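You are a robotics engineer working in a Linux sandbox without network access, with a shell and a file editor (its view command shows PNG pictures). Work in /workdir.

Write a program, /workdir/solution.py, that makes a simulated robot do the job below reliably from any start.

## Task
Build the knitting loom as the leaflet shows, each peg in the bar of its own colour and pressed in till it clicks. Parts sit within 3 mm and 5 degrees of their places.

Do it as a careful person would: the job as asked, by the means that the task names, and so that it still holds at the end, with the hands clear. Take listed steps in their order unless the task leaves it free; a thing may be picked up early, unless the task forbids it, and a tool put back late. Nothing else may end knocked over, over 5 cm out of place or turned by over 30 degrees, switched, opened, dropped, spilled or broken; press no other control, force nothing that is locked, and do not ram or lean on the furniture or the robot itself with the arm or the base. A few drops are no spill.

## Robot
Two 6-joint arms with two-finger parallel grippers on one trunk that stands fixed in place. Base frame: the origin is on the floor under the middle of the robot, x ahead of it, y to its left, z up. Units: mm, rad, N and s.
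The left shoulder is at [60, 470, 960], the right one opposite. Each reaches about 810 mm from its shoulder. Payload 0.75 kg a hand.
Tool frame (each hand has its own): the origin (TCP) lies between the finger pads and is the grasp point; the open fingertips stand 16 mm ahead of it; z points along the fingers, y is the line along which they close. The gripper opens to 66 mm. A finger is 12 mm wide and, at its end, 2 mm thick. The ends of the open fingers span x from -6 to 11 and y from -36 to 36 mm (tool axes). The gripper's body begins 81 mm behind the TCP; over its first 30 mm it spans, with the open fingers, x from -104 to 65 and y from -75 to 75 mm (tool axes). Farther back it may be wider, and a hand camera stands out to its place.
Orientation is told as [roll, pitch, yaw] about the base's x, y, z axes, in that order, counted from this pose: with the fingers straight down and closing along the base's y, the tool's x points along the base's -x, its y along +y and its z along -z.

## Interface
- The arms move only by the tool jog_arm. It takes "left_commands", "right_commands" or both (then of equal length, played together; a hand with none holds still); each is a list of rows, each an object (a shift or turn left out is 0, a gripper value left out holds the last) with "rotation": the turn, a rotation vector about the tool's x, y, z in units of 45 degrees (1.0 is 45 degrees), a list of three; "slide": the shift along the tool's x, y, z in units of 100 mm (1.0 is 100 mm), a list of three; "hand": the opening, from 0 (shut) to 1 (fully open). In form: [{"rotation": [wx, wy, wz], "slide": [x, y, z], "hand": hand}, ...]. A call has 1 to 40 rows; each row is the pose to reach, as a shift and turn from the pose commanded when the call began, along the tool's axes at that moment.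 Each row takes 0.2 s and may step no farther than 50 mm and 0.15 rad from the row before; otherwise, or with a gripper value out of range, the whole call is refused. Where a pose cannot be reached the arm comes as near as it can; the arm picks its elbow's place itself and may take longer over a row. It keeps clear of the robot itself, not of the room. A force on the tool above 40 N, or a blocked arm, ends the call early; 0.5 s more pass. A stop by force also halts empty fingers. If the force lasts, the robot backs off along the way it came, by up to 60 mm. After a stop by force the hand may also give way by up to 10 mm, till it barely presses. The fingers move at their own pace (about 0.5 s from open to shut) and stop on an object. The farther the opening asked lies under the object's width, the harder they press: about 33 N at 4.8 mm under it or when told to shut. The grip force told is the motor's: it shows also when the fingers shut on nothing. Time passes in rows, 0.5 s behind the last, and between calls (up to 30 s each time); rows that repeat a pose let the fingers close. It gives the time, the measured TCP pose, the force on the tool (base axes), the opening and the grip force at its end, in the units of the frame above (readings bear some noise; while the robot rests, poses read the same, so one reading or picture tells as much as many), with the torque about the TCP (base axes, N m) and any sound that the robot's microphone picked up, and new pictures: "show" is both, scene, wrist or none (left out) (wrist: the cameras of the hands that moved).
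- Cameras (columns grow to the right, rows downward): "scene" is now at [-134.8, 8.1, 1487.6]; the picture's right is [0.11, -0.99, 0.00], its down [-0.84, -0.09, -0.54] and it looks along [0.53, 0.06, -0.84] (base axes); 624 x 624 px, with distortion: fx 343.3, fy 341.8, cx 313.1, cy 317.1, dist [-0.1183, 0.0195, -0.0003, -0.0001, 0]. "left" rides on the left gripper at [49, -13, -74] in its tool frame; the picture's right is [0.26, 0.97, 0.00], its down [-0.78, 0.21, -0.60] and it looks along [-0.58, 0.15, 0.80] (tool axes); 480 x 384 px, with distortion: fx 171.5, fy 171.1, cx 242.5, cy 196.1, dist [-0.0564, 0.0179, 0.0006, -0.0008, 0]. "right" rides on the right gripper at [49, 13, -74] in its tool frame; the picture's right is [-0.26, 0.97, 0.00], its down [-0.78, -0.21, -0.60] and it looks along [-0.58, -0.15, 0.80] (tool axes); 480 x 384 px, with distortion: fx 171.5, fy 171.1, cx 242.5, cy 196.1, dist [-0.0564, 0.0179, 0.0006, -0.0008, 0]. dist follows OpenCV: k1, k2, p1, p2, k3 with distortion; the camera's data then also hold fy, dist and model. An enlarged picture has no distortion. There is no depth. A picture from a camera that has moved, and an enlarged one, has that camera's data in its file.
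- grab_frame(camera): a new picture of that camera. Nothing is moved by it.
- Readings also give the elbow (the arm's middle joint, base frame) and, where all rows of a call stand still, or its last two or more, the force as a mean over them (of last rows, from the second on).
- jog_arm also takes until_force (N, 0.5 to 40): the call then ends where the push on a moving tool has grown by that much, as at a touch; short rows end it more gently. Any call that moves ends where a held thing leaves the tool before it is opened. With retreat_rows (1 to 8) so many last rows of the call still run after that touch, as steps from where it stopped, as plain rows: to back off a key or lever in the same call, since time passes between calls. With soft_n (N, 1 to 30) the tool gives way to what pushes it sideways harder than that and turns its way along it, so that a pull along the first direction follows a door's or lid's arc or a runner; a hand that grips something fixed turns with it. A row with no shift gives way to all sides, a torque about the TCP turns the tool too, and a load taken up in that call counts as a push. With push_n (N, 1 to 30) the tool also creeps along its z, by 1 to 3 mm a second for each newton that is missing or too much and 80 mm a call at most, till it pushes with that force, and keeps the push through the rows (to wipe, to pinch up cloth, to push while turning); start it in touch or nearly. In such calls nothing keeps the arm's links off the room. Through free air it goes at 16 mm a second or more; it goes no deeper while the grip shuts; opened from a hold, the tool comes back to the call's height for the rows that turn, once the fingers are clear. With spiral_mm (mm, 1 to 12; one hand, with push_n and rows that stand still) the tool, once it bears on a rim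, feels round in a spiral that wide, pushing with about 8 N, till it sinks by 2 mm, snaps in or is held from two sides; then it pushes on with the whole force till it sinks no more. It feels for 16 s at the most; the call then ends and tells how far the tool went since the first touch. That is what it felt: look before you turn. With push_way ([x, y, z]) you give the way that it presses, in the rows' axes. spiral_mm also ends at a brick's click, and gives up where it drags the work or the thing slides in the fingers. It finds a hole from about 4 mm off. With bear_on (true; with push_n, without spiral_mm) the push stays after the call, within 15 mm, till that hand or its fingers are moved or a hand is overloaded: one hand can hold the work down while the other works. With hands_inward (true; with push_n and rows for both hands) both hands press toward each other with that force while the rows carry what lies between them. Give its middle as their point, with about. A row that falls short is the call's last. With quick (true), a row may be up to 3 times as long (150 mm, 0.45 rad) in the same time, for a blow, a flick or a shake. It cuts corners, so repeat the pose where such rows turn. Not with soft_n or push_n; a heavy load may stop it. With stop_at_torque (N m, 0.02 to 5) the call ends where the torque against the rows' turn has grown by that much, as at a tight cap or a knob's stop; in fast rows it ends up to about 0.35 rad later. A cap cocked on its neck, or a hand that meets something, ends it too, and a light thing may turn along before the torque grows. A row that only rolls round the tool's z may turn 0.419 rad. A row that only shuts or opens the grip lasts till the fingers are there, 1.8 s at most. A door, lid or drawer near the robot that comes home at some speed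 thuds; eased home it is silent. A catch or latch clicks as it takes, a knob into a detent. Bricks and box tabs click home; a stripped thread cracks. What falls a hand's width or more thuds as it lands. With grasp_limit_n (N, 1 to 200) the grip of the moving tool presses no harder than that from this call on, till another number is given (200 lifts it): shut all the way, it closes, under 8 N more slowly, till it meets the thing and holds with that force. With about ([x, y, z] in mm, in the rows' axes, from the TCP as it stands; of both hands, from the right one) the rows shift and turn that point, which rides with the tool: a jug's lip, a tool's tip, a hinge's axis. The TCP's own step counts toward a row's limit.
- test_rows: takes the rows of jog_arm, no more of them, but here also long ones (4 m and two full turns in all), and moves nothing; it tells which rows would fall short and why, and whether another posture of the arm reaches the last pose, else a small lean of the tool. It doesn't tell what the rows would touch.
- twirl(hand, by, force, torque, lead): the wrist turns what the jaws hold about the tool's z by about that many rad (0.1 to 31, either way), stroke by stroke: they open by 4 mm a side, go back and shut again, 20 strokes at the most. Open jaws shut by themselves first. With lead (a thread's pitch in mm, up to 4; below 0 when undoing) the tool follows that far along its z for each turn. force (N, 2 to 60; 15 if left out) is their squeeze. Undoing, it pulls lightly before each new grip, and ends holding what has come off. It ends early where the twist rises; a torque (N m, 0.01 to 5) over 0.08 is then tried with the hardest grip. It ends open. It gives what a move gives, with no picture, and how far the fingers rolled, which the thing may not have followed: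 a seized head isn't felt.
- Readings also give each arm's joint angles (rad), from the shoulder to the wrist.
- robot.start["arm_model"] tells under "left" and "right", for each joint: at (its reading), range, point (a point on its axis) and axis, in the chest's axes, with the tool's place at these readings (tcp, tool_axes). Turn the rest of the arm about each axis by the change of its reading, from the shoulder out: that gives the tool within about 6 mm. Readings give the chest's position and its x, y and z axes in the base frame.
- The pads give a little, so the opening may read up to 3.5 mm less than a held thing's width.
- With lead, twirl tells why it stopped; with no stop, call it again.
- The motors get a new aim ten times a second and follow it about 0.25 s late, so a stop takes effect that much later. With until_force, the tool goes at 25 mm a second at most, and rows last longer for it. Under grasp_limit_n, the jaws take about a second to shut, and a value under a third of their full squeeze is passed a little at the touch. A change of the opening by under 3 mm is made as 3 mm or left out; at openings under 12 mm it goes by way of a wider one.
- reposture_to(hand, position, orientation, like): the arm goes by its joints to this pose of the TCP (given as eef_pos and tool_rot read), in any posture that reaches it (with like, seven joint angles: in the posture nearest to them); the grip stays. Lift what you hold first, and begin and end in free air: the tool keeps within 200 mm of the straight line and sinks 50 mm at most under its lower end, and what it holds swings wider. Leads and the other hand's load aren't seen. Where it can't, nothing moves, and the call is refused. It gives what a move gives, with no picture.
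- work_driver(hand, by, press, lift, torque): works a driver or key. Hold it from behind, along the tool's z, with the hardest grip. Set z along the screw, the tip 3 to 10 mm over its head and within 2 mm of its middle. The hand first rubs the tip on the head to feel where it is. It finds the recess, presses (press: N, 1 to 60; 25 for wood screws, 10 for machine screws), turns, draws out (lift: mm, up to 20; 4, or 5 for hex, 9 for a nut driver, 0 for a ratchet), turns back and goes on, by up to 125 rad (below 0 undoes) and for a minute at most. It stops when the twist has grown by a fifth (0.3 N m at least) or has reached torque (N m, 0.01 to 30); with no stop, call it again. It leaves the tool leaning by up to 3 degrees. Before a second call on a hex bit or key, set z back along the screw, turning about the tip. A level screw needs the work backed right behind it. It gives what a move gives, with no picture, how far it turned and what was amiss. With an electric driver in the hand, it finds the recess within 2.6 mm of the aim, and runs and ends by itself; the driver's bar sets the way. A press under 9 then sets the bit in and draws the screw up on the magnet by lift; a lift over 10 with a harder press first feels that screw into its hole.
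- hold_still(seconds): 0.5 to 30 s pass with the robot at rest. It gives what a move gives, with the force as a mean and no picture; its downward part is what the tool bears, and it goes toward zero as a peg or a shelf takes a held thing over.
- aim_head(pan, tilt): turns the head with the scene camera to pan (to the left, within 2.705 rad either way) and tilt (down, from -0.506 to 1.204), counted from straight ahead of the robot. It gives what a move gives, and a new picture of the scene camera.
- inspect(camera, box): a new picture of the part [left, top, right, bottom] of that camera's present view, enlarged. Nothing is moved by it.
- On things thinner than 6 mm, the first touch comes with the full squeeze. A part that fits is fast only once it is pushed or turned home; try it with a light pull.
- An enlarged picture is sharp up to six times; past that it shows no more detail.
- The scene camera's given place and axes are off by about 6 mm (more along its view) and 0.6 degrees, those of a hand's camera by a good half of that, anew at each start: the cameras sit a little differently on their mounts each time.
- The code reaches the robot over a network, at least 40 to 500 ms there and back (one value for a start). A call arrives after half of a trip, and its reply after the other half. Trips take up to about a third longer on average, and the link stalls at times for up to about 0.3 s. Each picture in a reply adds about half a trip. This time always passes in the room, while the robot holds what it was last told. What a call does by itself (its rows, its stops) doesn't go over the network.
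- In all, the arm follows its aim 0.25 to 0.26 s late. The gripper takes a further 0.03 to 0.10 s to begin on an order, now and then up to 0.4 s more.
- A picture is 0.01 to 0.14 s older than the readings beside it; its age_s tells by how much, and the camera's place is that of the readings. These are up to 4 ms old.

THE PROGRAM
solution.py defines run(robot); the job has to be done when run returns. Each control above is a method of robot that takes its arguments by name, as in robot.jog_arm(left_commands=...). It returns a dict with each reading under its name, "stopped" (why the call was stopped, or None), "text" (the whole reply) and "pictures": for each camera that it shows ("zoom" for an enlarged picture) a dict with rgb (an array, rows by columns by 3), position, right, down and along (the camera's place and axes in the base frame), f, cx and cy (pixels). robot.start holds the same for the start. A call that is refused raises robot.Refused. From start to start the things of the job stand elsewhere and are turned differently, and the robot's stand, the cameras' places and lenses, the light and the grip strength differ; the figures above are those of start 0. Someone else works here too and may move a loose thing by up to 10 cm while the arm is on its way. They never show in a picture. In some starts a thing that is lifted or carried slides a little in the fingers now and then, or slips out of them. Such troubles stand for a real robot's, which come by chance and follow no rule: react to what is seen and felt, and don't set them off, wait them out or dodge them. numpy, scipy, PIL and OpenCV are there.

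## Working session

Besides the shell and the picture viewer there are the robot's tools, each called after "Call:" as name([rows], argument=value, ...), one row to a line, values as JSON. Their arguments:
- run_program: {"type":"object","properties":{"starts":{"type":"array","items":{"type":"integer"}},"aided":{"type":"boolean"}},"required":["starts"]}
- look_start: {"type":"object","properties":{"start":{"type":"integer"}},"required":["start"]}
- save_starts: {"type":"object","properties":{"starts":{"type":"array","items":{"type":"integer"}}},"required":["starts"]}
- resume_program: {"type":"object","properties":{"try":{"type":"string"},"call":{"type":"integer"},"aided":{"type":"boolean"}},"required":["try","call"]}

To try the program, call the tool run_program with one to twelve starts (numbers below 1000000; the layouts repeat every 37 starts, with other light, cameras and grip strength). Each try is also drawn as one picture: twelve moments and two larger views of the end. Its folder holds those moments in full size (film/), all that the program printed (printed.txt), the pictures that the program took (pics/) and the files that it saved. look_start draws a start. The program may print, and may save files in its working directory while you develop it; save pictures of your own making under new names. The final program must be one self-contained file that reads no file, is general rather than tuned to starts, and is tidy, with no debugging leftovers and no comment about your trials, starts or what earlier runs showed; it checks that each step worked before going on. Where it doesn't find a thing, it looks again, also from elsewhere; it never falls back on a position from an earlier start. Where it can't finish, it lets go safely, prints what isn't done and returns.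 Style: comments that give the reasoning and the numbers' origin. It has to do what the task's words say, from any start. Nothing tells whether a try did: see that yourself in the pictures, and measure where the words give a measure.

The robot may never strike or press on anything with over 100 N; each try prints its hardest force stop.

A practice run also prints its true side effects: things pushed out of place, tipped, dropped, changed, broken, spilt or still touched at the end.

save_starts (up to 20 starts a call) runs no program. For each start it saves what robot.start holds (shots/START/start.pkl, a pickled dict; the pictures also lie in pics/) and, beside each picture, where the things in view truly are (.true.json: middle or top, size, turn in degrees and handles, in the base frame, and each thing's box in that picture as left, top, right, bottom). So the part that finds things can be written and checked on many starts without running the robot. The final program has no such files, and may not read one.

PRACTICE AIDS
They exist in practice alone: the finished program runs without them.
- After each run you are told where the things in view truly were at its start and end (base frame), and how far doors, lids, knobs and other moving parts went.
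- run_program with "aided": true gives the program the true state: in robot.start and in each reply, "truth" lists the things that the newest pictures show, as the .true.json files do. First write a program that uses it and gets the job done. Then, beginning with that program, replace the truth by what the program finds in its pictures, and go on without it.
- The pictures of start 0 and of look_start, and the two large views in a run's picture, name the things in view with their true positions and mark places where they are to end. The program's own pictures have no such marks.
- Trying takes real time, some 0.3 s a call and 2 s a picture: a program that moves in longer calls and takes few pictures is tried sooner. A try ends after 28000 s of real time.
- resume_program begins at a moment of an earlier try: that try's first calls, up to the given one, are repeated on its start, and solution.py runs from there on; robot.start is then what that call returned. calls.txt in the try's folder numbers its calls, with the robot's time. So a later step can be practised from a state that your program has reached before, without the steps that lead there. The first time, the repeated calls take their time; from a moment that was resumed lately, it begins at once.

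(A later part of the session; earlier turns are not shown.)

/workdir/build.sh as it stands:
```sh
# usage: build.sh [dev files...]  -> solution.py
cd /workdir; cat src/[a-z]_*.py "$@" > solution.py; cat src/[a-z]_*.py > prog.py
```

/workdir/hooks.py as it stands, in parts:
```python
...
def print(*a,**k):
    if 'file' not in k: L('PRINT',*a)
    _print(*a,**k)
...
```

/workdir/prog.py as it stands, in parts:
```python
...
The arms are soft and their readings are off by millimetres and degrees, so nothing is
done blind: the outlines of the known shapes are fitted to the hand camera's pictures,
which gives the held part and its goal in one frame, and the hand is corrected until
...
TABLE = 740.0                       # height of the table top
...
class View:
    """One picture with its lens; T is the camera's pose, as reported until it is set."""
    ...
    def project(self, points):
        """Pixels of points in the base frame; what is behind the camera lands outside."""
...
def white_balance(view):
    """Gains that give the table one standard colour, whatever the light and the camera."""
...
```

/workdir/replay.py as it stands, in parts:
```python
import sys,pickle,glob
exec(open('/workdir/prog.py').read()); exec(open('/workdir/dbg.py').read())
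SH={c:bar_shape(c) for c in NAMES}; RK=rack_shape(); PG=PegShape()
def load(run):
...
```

View /workdir/m.png

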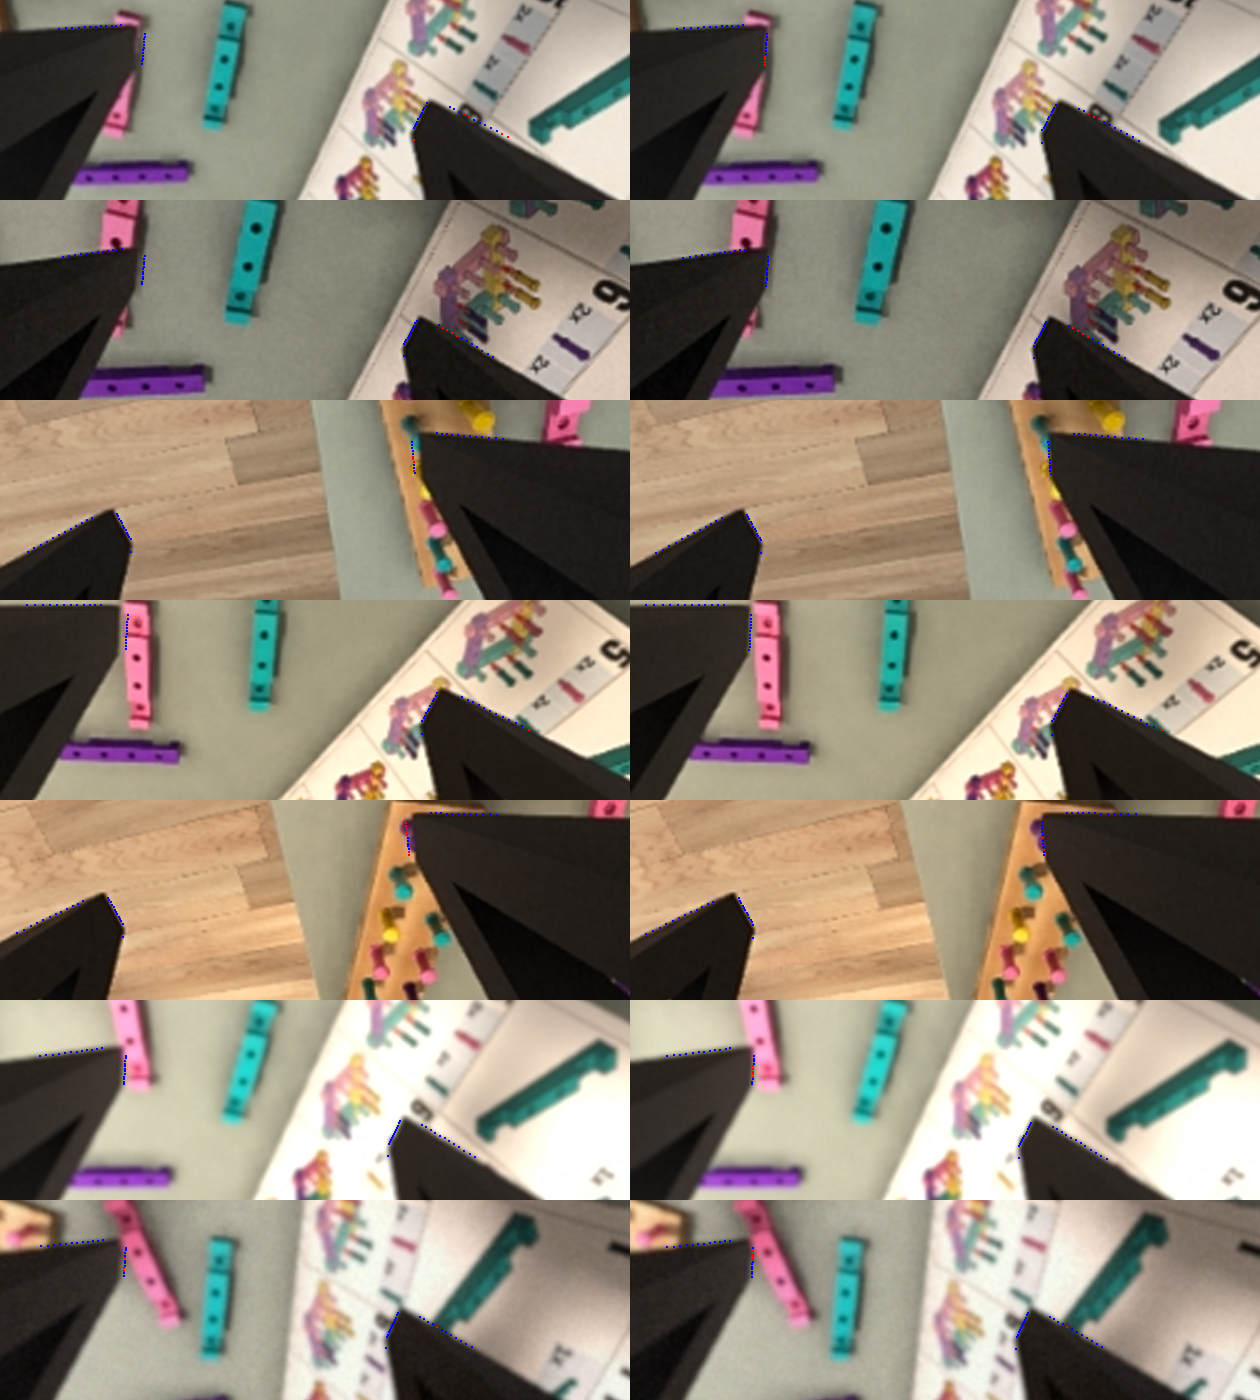

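Call:
save_starts(starts=[333,334,335,336,337,338,339,340,341,342,343,344,345,346,347,348,349,350,351,352])

```text
shots/333: start.pkl, pics/000_scene.true.json, pics/000_right.true.json, pics/000_left.true.json
shots/334: start.pkl, pics/000_scene.true.json, pics/000_right.true.json, pics/000_left.true.json
shots/335: start.pkl, pics/000_scene.true.json, pics/000_right.true.json, pics/000_left.true.json
shots/336: start.pkl, pics/000_scene.true.json, pics/000_right.true.json, pics/000_left.true.json
shots/337: start.pkl, pics/000_scene.true.json, pics/000_right.true.json, pics/000_left.true.json
shots/338: start.pkl, pics/000_scene.true.json, pics/000_right.true.json, pics/000_left.true.json
shots/339: start.pkl, pics/000_scene.true.json, pics/000_right.true.json, pics/000_left.true.json
shots/340: start.pkl, pics/000_scene.true.json, pics/000_right.true.json, pics/000_left.true.json
shots/341: start.pkl, pics/000_scene.true.json, pics/000_right.true.json, pics/000_left.true.json
shots/342: start.pkl, pics/000_scene.true.json, pics/000_right.true.json, pics/000_left.true.json
shots/343: start.pkl, pics/000_scene.true.json, pics/000_right.true.json, pics/000_left.true.json
shots/344: start.pkl, pics/000_scene.true.json, pics/000_right.true.json, pics/000_left.true.json
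shots/345: start.pkl, pics/000_scene.true.json, pics/000_right.true.json, pics/000_left.true.json
shots/346: start.pkl, pics/000_scene.true.json, pics/000_right.true.json, pics/000_left.true.json
shots/347: start.pkl, pics/000_scene.true.json, pics/000_right.true.json, pics/000_left.true.json
shots/348: start.pkl, pics/000_scene.true.json, pics/000_right.true.json, pics/000_left.true.json
shots/349: start.pkl, pics/000_scene.true.json, pics/000_right.true.json, pics/000_left.true.json
shots/350: start.pkl, pics/000_scene.true.json, pics/000_right.true.json, pics/000_left.true.json
shots/351: start.pkl, pics/000_scene.true.json, pics/000_right.true.json, pics/000_left.true.json
shots/352: start.pkl, pics/000_scene.true.json, pics/000_right.true.json, pics/000_left.true.json
```

Call:
save_starts(starts=[370,371,372,373,374,375,376,377,378,379,380,381,382,383,384,385,386,387,388,389])

```text
shots/370: start.pkl, pics/000_scene.true.json, pics/000_right.true.json, pics/000_left.true.json
shots/371: start.pkl, pics/000_scene.true.json, pics/000_right.true.json, pics/000_left.true.json
shots/372: start.pkl, pics/000_scene.true.json, pics/000_right.true.json, pics/000_left.true.json
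shots/373: start.pkl, pics/000_scene.true.json, pics/000_right.true.json, pics/000_left.true.json
shots/374: start.pkl, pics/000_scene.true.json, pics/000_right.true.json, pics/000_left.true.json
shots/375: start.pkl, pics/000_scene.true.json, pics/000_right.true.json, pics/000_left.true.json
shots/376: start.pkl, pics/000_scene.true.json, pics/000_right.true.json, pics/000_left.true.json
shots/377: start.pkl, pics/000_scene.true.json, pics/000_right.true.json, pics/000_left.true.json
shots/378: start.pkl, pics/000_scene.true.json, pics/000_right.true.json, pics/000_left.true.json
shots/379: start.pkl, pics/000_scene.true.json, pics/000_right.true.json, pics/000_left.true.json
shots/380: start.pkl, pics/000_scene.true.json, pics/000_right.true.json, pics/000_left.true.json
shots/381: start.pkl, pics/000_scene.true.json, pics/000_right.true.json, pics/000_left.true.json
shots/382: start.pkl, pics/000_scene.true.json, pics/000_right.true.json, pics/000_left.true.json
shots/383: start.pkl, pics/000_scene.true.json, pics/000_right.true.json, pics/000_left.true.json
shots/384: start.pkl, pics/000_scene.true.json, pics/000_right.true.json, pics/000_left.true.json
shots/385: start.pkl, pics/000_scene.true.json, pics/000_right.true.json, pics/000_left.true.json
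shots/386: start.pkl, pics/000_scene.true.json, pics/000_right.true.json, pics/000_left.true.json
shots/387: start.pkl, pics/000_scene.true.json, pics/000_right.true.json, pics/000_left.true.json
shots/388: start.pkl, pics/000_scene.true.json, pics/000_right.true.json, pics/000_left.true.json
shots/389: start.pkl, pics/000_scene.true.json, pics/000_right.true.json, pics/000_left.true.json
```

Call:
save_starts(starts=[407,408,409,410,411,412,413,414,415,416,417,418,419,420,421,422,423,424,425,426])

```text
shots/407: start.pkl, pics/000_scene.true.json, pics/000_right.true.json, pics/000_left.true.json
shots/408: start.pkl, pics/000_scene.true.json, pics/000_right.true.json, pics/000_left.true.json
shots/409: start.pkl, pics/000_scene.true.json, pics/000_right.true.json, pics/000_left.true.json
shots/410: start.pkl, pics/000_scene.true.json, pics/000_right.true.json, pics/000_left.true.json
shots/411: start.pkl, pics/000_scene.true.json, pics/000_right.true.json, pics/000_left.true.json
shots/412: start.pkl, pics/000_scene.true.json, pics/000_right.true.json, pics/000_left.true.json
shots/413: start.pkl, pics/000_scene.true.json, pics/000_right.true.json, pics/000_left.true.json
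shots/414: start.pkl, pics/000_scene.true.json, pics/000_right.true.json, pics/000_left.true.json
shots/415: start.pkl, pics/000_scene.true.json, pics/000_right.true.json, pics/000_left.true.json
shots/416: start.pkl, pics/000_scene.true.json, pics/000_right.true.json, pics/000_left.true.json
shots/417: start.pkl, pics/000_scene.true.json, pics/000_right.true.json, pics/000_left.true.json
shots/418: start.pkl, pics/000_scene.true.json, pics/000_right.true.json, pics/000_left.true.json
shots/419: start.pkl, pics/000_scene.true.json, pics/000_right.true.json, pics/000_left.true.json
shots/420: start.pkl, pics/000_scene.true.json, pics/000_right.true.json, pics/000_left.true.json
shots/421: start.pkl, pics/000_scene.true.json, pics/000_right.true.json, pics/000_left.true.json
shots/422: start.pkl, pics/000_scene.true.json, pics/000_right.true.json, pics/000_left.true.json
shots/423: start.pkl, pics/000_scene.true.json, pics/000_right.true.json, pics/000_left.true.json
shots/424: start.pkl, pics/000_scene.true.json, pics/000_right.true.json, pics/000_left.true.json
shots/425: start.pkl, pics/000_scene.true.json, pics/000_right.true.json, pics/000_left.true.json
shots/426: start.pkl, pics/000_scene.true.json, pics/000_right.true.json, pics/000_left.true.json
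```

Call:
save_starts(starts=[444,445,446,447,448,449,450,451,452,453,454,455,456,457,458,459,460,461,462,463])

```text
shots/444: start.pkl, pics/000_scene.true.json, pics/000_right.true.json, pics/000_left.true.json
start 445: the simulator could not run this start; take another
shots/446: start.pkl, pics/000_scene.true.json, pics/000_right.true.json, pics/000_left.true.json
shots/447: start.pkl, pics/000_scene.true.json, pics/000_right.true.json, pics/000_left.true.json
shots/448: start.pkl, pics/000_scene.true.json, pics/000_right.true.json, pics/000_left.true.json
shots/449: start.pkl, pics/000_scene.true.json, pics/000_right.true.json, pics/000_left.true.json
shots/450: start.pkl, pics/000_scene.true.json, pics/000_right.true.json, pics/000_left.true.json
shots/451: start.pkl, pics/000_scene.true.json, pics/000_right.true.json, pics/000_left.true.json
shots/452: start.pkl, pics/000_scene.true.json, pics/000_right.true.json, pics/000_left.true.json
shots/453: start.pkl, pics/000_scene.true.json, pics/000_right.true.json, pics/000_left.true.json
shots/454: start.pkl, pics/000_scene.true.json, pics/000_right.true.json, pics/000_left.true.json
shots/455: start.pkl, pics/000_scene.true.json, pics/000_right.true.json, pics/000_left.true.json
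shots/456: start.pkl, pics/000_scene.true.json, pics/000_right.true.json, pics/000_left.true.json
shots/457: start.pkl, pics/000_scene.true.json, pics/000_right.true.json, pics/000_left.true.json
shots/458: start.pkl, pics/000_scene.true.json, pics/000_right.true.json, pics/000_left.true.json
shots/459: start.pkl, pics/000_scene.true.json, pics/000_right.true.json, pics/000_left.true.json
shots/460: start.pkl, pics/000_scene.true.json, pics/000_right.true.json, pics/000_left.true.json
shots/461: start.pkl, pics/000_scene.true.json, pics/000_right.true.json, pics/000_left.true.json
shots/462: start.pkl, pics/000_scene.true.json, pics/000_right.true.json, pics/000_left.true.json
shots/463: start.pkl, pics/000_scene.true.json, pics/000_right.true.json, pics/000_left.true.json
```

Call:
save_starts(starts=[481,482,483,484,485,486,487,488,489,490,491,492,493,494,495,496,497,498,499,500])

```text
shots/481: start.pkl, pics/000_scene.true.json, pics/000_right.true.json, pics/000_left.true.json
shots/482: start.pkl, pics/000_scene.true.json, pics/000_right.true.json, pics/000_left.true.json
shots/483: start.pkl, pics/000_scene.true.json, pics/000_right.true.json, pics/000_left.true.json
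shots/484: start.pkl, pics/000_scene.true.json, pics/000_right.true.json, pics/000_left.true.json
shots/485: start.pkl, pics/000_scene.true.json, pics/000_right.true.json, pics/000_left.true.json
shots/486: start.pkl, pics/000_scene.true.json, pics/000_right.true.json, pics/000_left.true.json
shots/487: start.pkl, pics/000_scene.true.json, pics/000_right.true.json, pics/000_left.true.json
shots/488: start.pkl, pics/000_scene.true.json, pics/000_right.true.json, pics/000_left.true.json
shots/489: start.pkl, pics/000_scene.true.json, pics/000_right.true.json, pics/000_left.true.json
shots/490: start.pkl, pics/000_scene.true.json, pics/000_right.true.json, pics/000_left.true.json
shots/491: start.pkl, pics/000_scene.true.json, pics/000_right.true.json, pics/000_left.true.json
shots/492: start.pkl, pics/000_scene.true.json, pics/000_right.true.json, pics/000_left.true.json
start 493: the simulator could not run this start; take another
shots/494: start.pkl, pics/000_scene.true.json, pics/000_right.true.json, pics/000_left.true.json
shots/495: start.pkl, pics/000_scene.true.json, pics/000_right.true.json, pics/000_left.true.json
shots/496: start.pkl, pics/000_scene.true.json, pics/000_right.true.json, pics/000_left.true.json
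shots/497: start.pkl, pics/000_scene.true.json, pics/000_right.true.json, pics/000_left.true.json
shots/498: start.pkl, pics/000_scene.true.json, pics/000_right.true.json, pics/000_left.true.json
shots/499: start.pkl, pics/000_scene.true.json, pics/000_right.true.json, pics/000_left.true.json
shots/500: start.pkl, pics/000_scene.true.json, pics/000_right.true.json, pics/000_left.true.json
```

```bash
cd /workdir; cat > /tmp/x.py <<'E'
exec(open('/workdir/prog.py').read()); exec(open('/workdir/dbg.py').read())
class R: pass
rows=[];S={}
for f in sorted(glob.glob('/workdir/shots/*/start.pkl')):
    st=int(f.split('/')[-2]); s=pickle.load(open(f,'rb')); S[st]=s; r=[st]
    for cam in('left','right','scene'):
        v=View(s['pictures'][cam]); g=white_balance(v); im=v.image*g; gr=im.mean(2)
        px=v.project(np.array([(x,y,TABLE) for x in range(290,700,6) for y in range(-110,200,6)],float)); ok=((px>3)&(px<v.size-4)).all(1); c,w=px[ok].round().astype(int).T
        col=im[w,c]; t=(abs(col[:,0]-col[:,1])<.1*col[:,1])&(abs(col[:,2]-.87*col[:,1])<.1*col[:,1])&(col[:,1]>70)
        hf=abs(gr-cv2.GaussianBlur(gr,(0,0),1.2)); sl=np.hypot(*np.gradient(cv2.GaussianBlur(gr,(0,0),.5))); sl2=np.hypot(*np.gradient(cv2.GaussianBlur(gr,(0,0),2)))
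        if t.sum()<100 or (g==1).all(): r+=[np.nan]*6; continue
        r+=[np.log(g[1]),np.log(g[0]/g[2]),np.log(g[1]**2/g[0]/g[2]),np.median(hf[w,c][t]),np.percentile(sl,99.5)/np.percentile(sl2,99.5),np.log(np.percentile(col[t,1],90)/np.percentile(col[t,1],15))]
    rows.append(r)
A=np.array(rows); st=A[:,0].astype(int); X=A[:,1:]; Z=np.nan_to_num((X-np.nanmedian(X,0))/np.nanstd(X,0))
print(len(A))
for i,n in enumerate([c+' '+k for c in 'lrs' for k in('dark','blue','magenta','noise','sharp','shadow')]):
    o=np.argsort(Z[:,i]); print(n,['%d:%.1f'%(st[j],Z[j,i]) for j in o[[0,1,-3,-2,-1]]])
o=np.argsort(-(np.maximum(abs(Z)-1.3,0)**2).sum(1))[:24]; print(st[o].tolist())
ims=[]
for j in o:
    im=np.hstack([S[st[j]]['pictures']['left']['rgb'][:250,60:360,::-1]]).copy(); cv2.putText(im,str(st[j]),(3,245),0,.6,(255,255,255),2); ims.append(cv2.resize(im,None,fx=.8,fy=.8))
cv2.imwrite('/workdir/m.png',np.vstack([np.hstack(ims[i:i+6]) for i in range(0,24,6)]))
E
python3 /tmp/x.py | tr -d "'"
```

```text
177
l dark [236:-2.7, 303:-2.1, 264:2.3, 422:2.4, 265:4.4]
l blue [335:-2.8, 4:-2.3, 350:2.1, 382:2.2, 341:2.2]
l magenta [303:-2.2, 484:-2.1, 273:3.0, 271:3.2, 411:3.4]
l noise [334:-1.1, 19:-1.1, 160:2.8, 276:3.4, 265:4.1]
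l sharp [378:-2.0, 267:-2.0, 451:2.2, 452:2.2, 8:2.3]
l shadow [482:-1.7, 18:-1.6, 270:2.4, 490:2.8, 411:4.9]
r dark [19:-3.2, 16:-2.5, 422:2.4, 265:2.5, 375:3.0]
r blue [265:-2.9, 340:-2.8, 276:2.2, 9:2.3, 341:2.4]
r magenta [338:-2.4, 416:-2.3, 304:2.1, 341:2.4, 411:2.5]
r noise [235:-1.4, 0:-1.3, 487:2.6, 418:2.8, 423:3.2]
r sharp [344:-2.0, 488:-2.0, 495:2.1, 463:2.3, 9:2.3]
r shadow [420:-2.3, 161:-2.2, 2:2.0, 340:2.0, 341:2.3]
s dark [300:-2.2, 449:-2.0, 412:2.3, 265:2.4, 10:2.8]
s blue [378:-2.3, 496:-2.2, 415:2.5, 15:2.9, 422:4.0]
s magenta [422:-4.5, 309:-2.7, 232:1.9, 341:1.9, 308:2.3]
s noise [236:-1.2, 275:-1.2, 265:3.3, 259:3.3, 263:3.8]
s sharp [12:-2.3, 499:-2.0, 311:2.0, 309:2.4, 383:3.0]
s shadow [18:-1.6, 161:-1.4, 337:3.3, 340:3.4, 341:3.5]
[265, 422, 411, 341, 263, 340, 276, 382, 271, 337, 309, 259, 19, 490, 418, 383, 423, 160, 375, 273, 10, 416, 300, 335]
```

View /workdir/m.png

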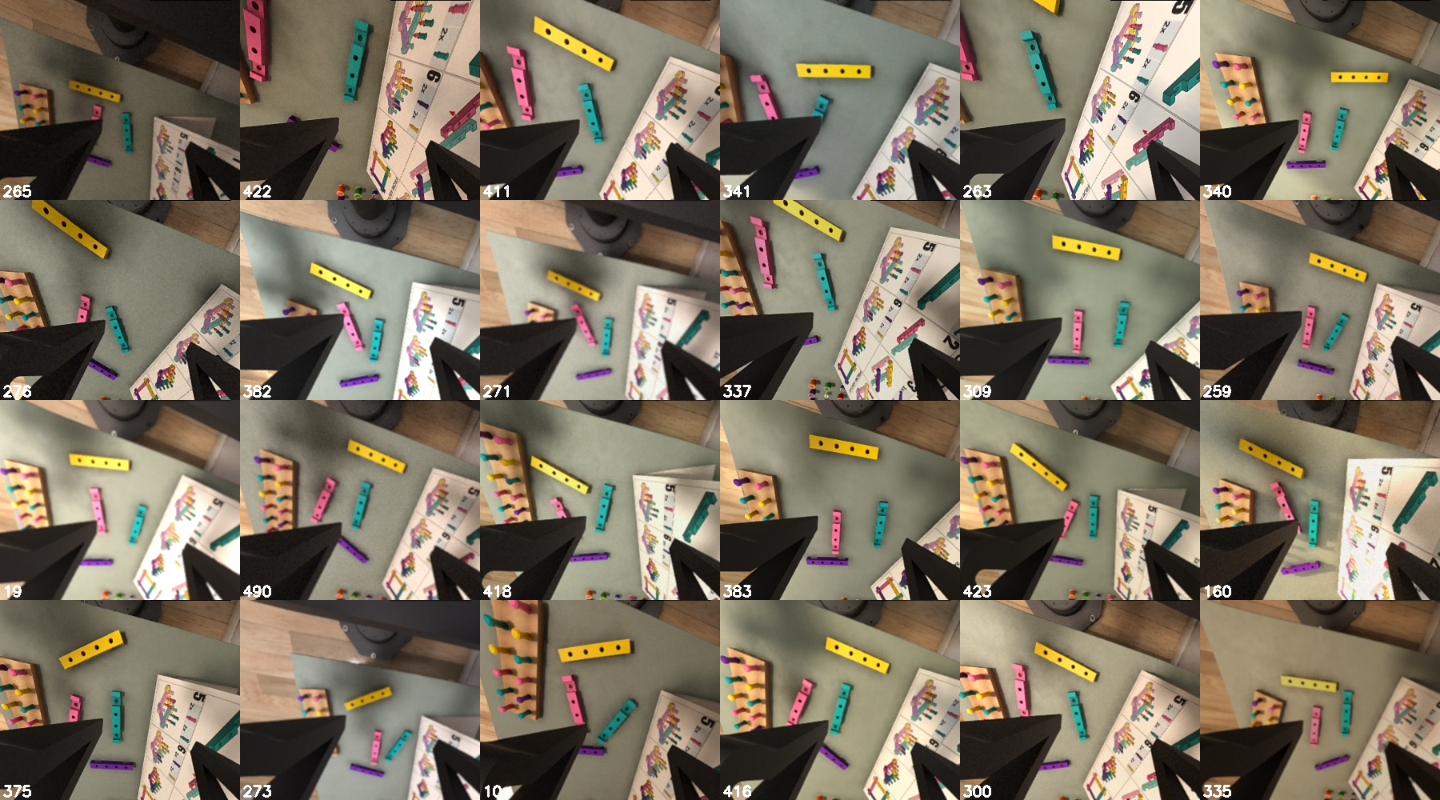

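```bash
cd /workdir && sh build.sh dbg.py hooks.py && wc -l solution.py && python3 -c "import ast;ast.parse(open('solution.py').read())"
```

```text
2056 solution.py
```

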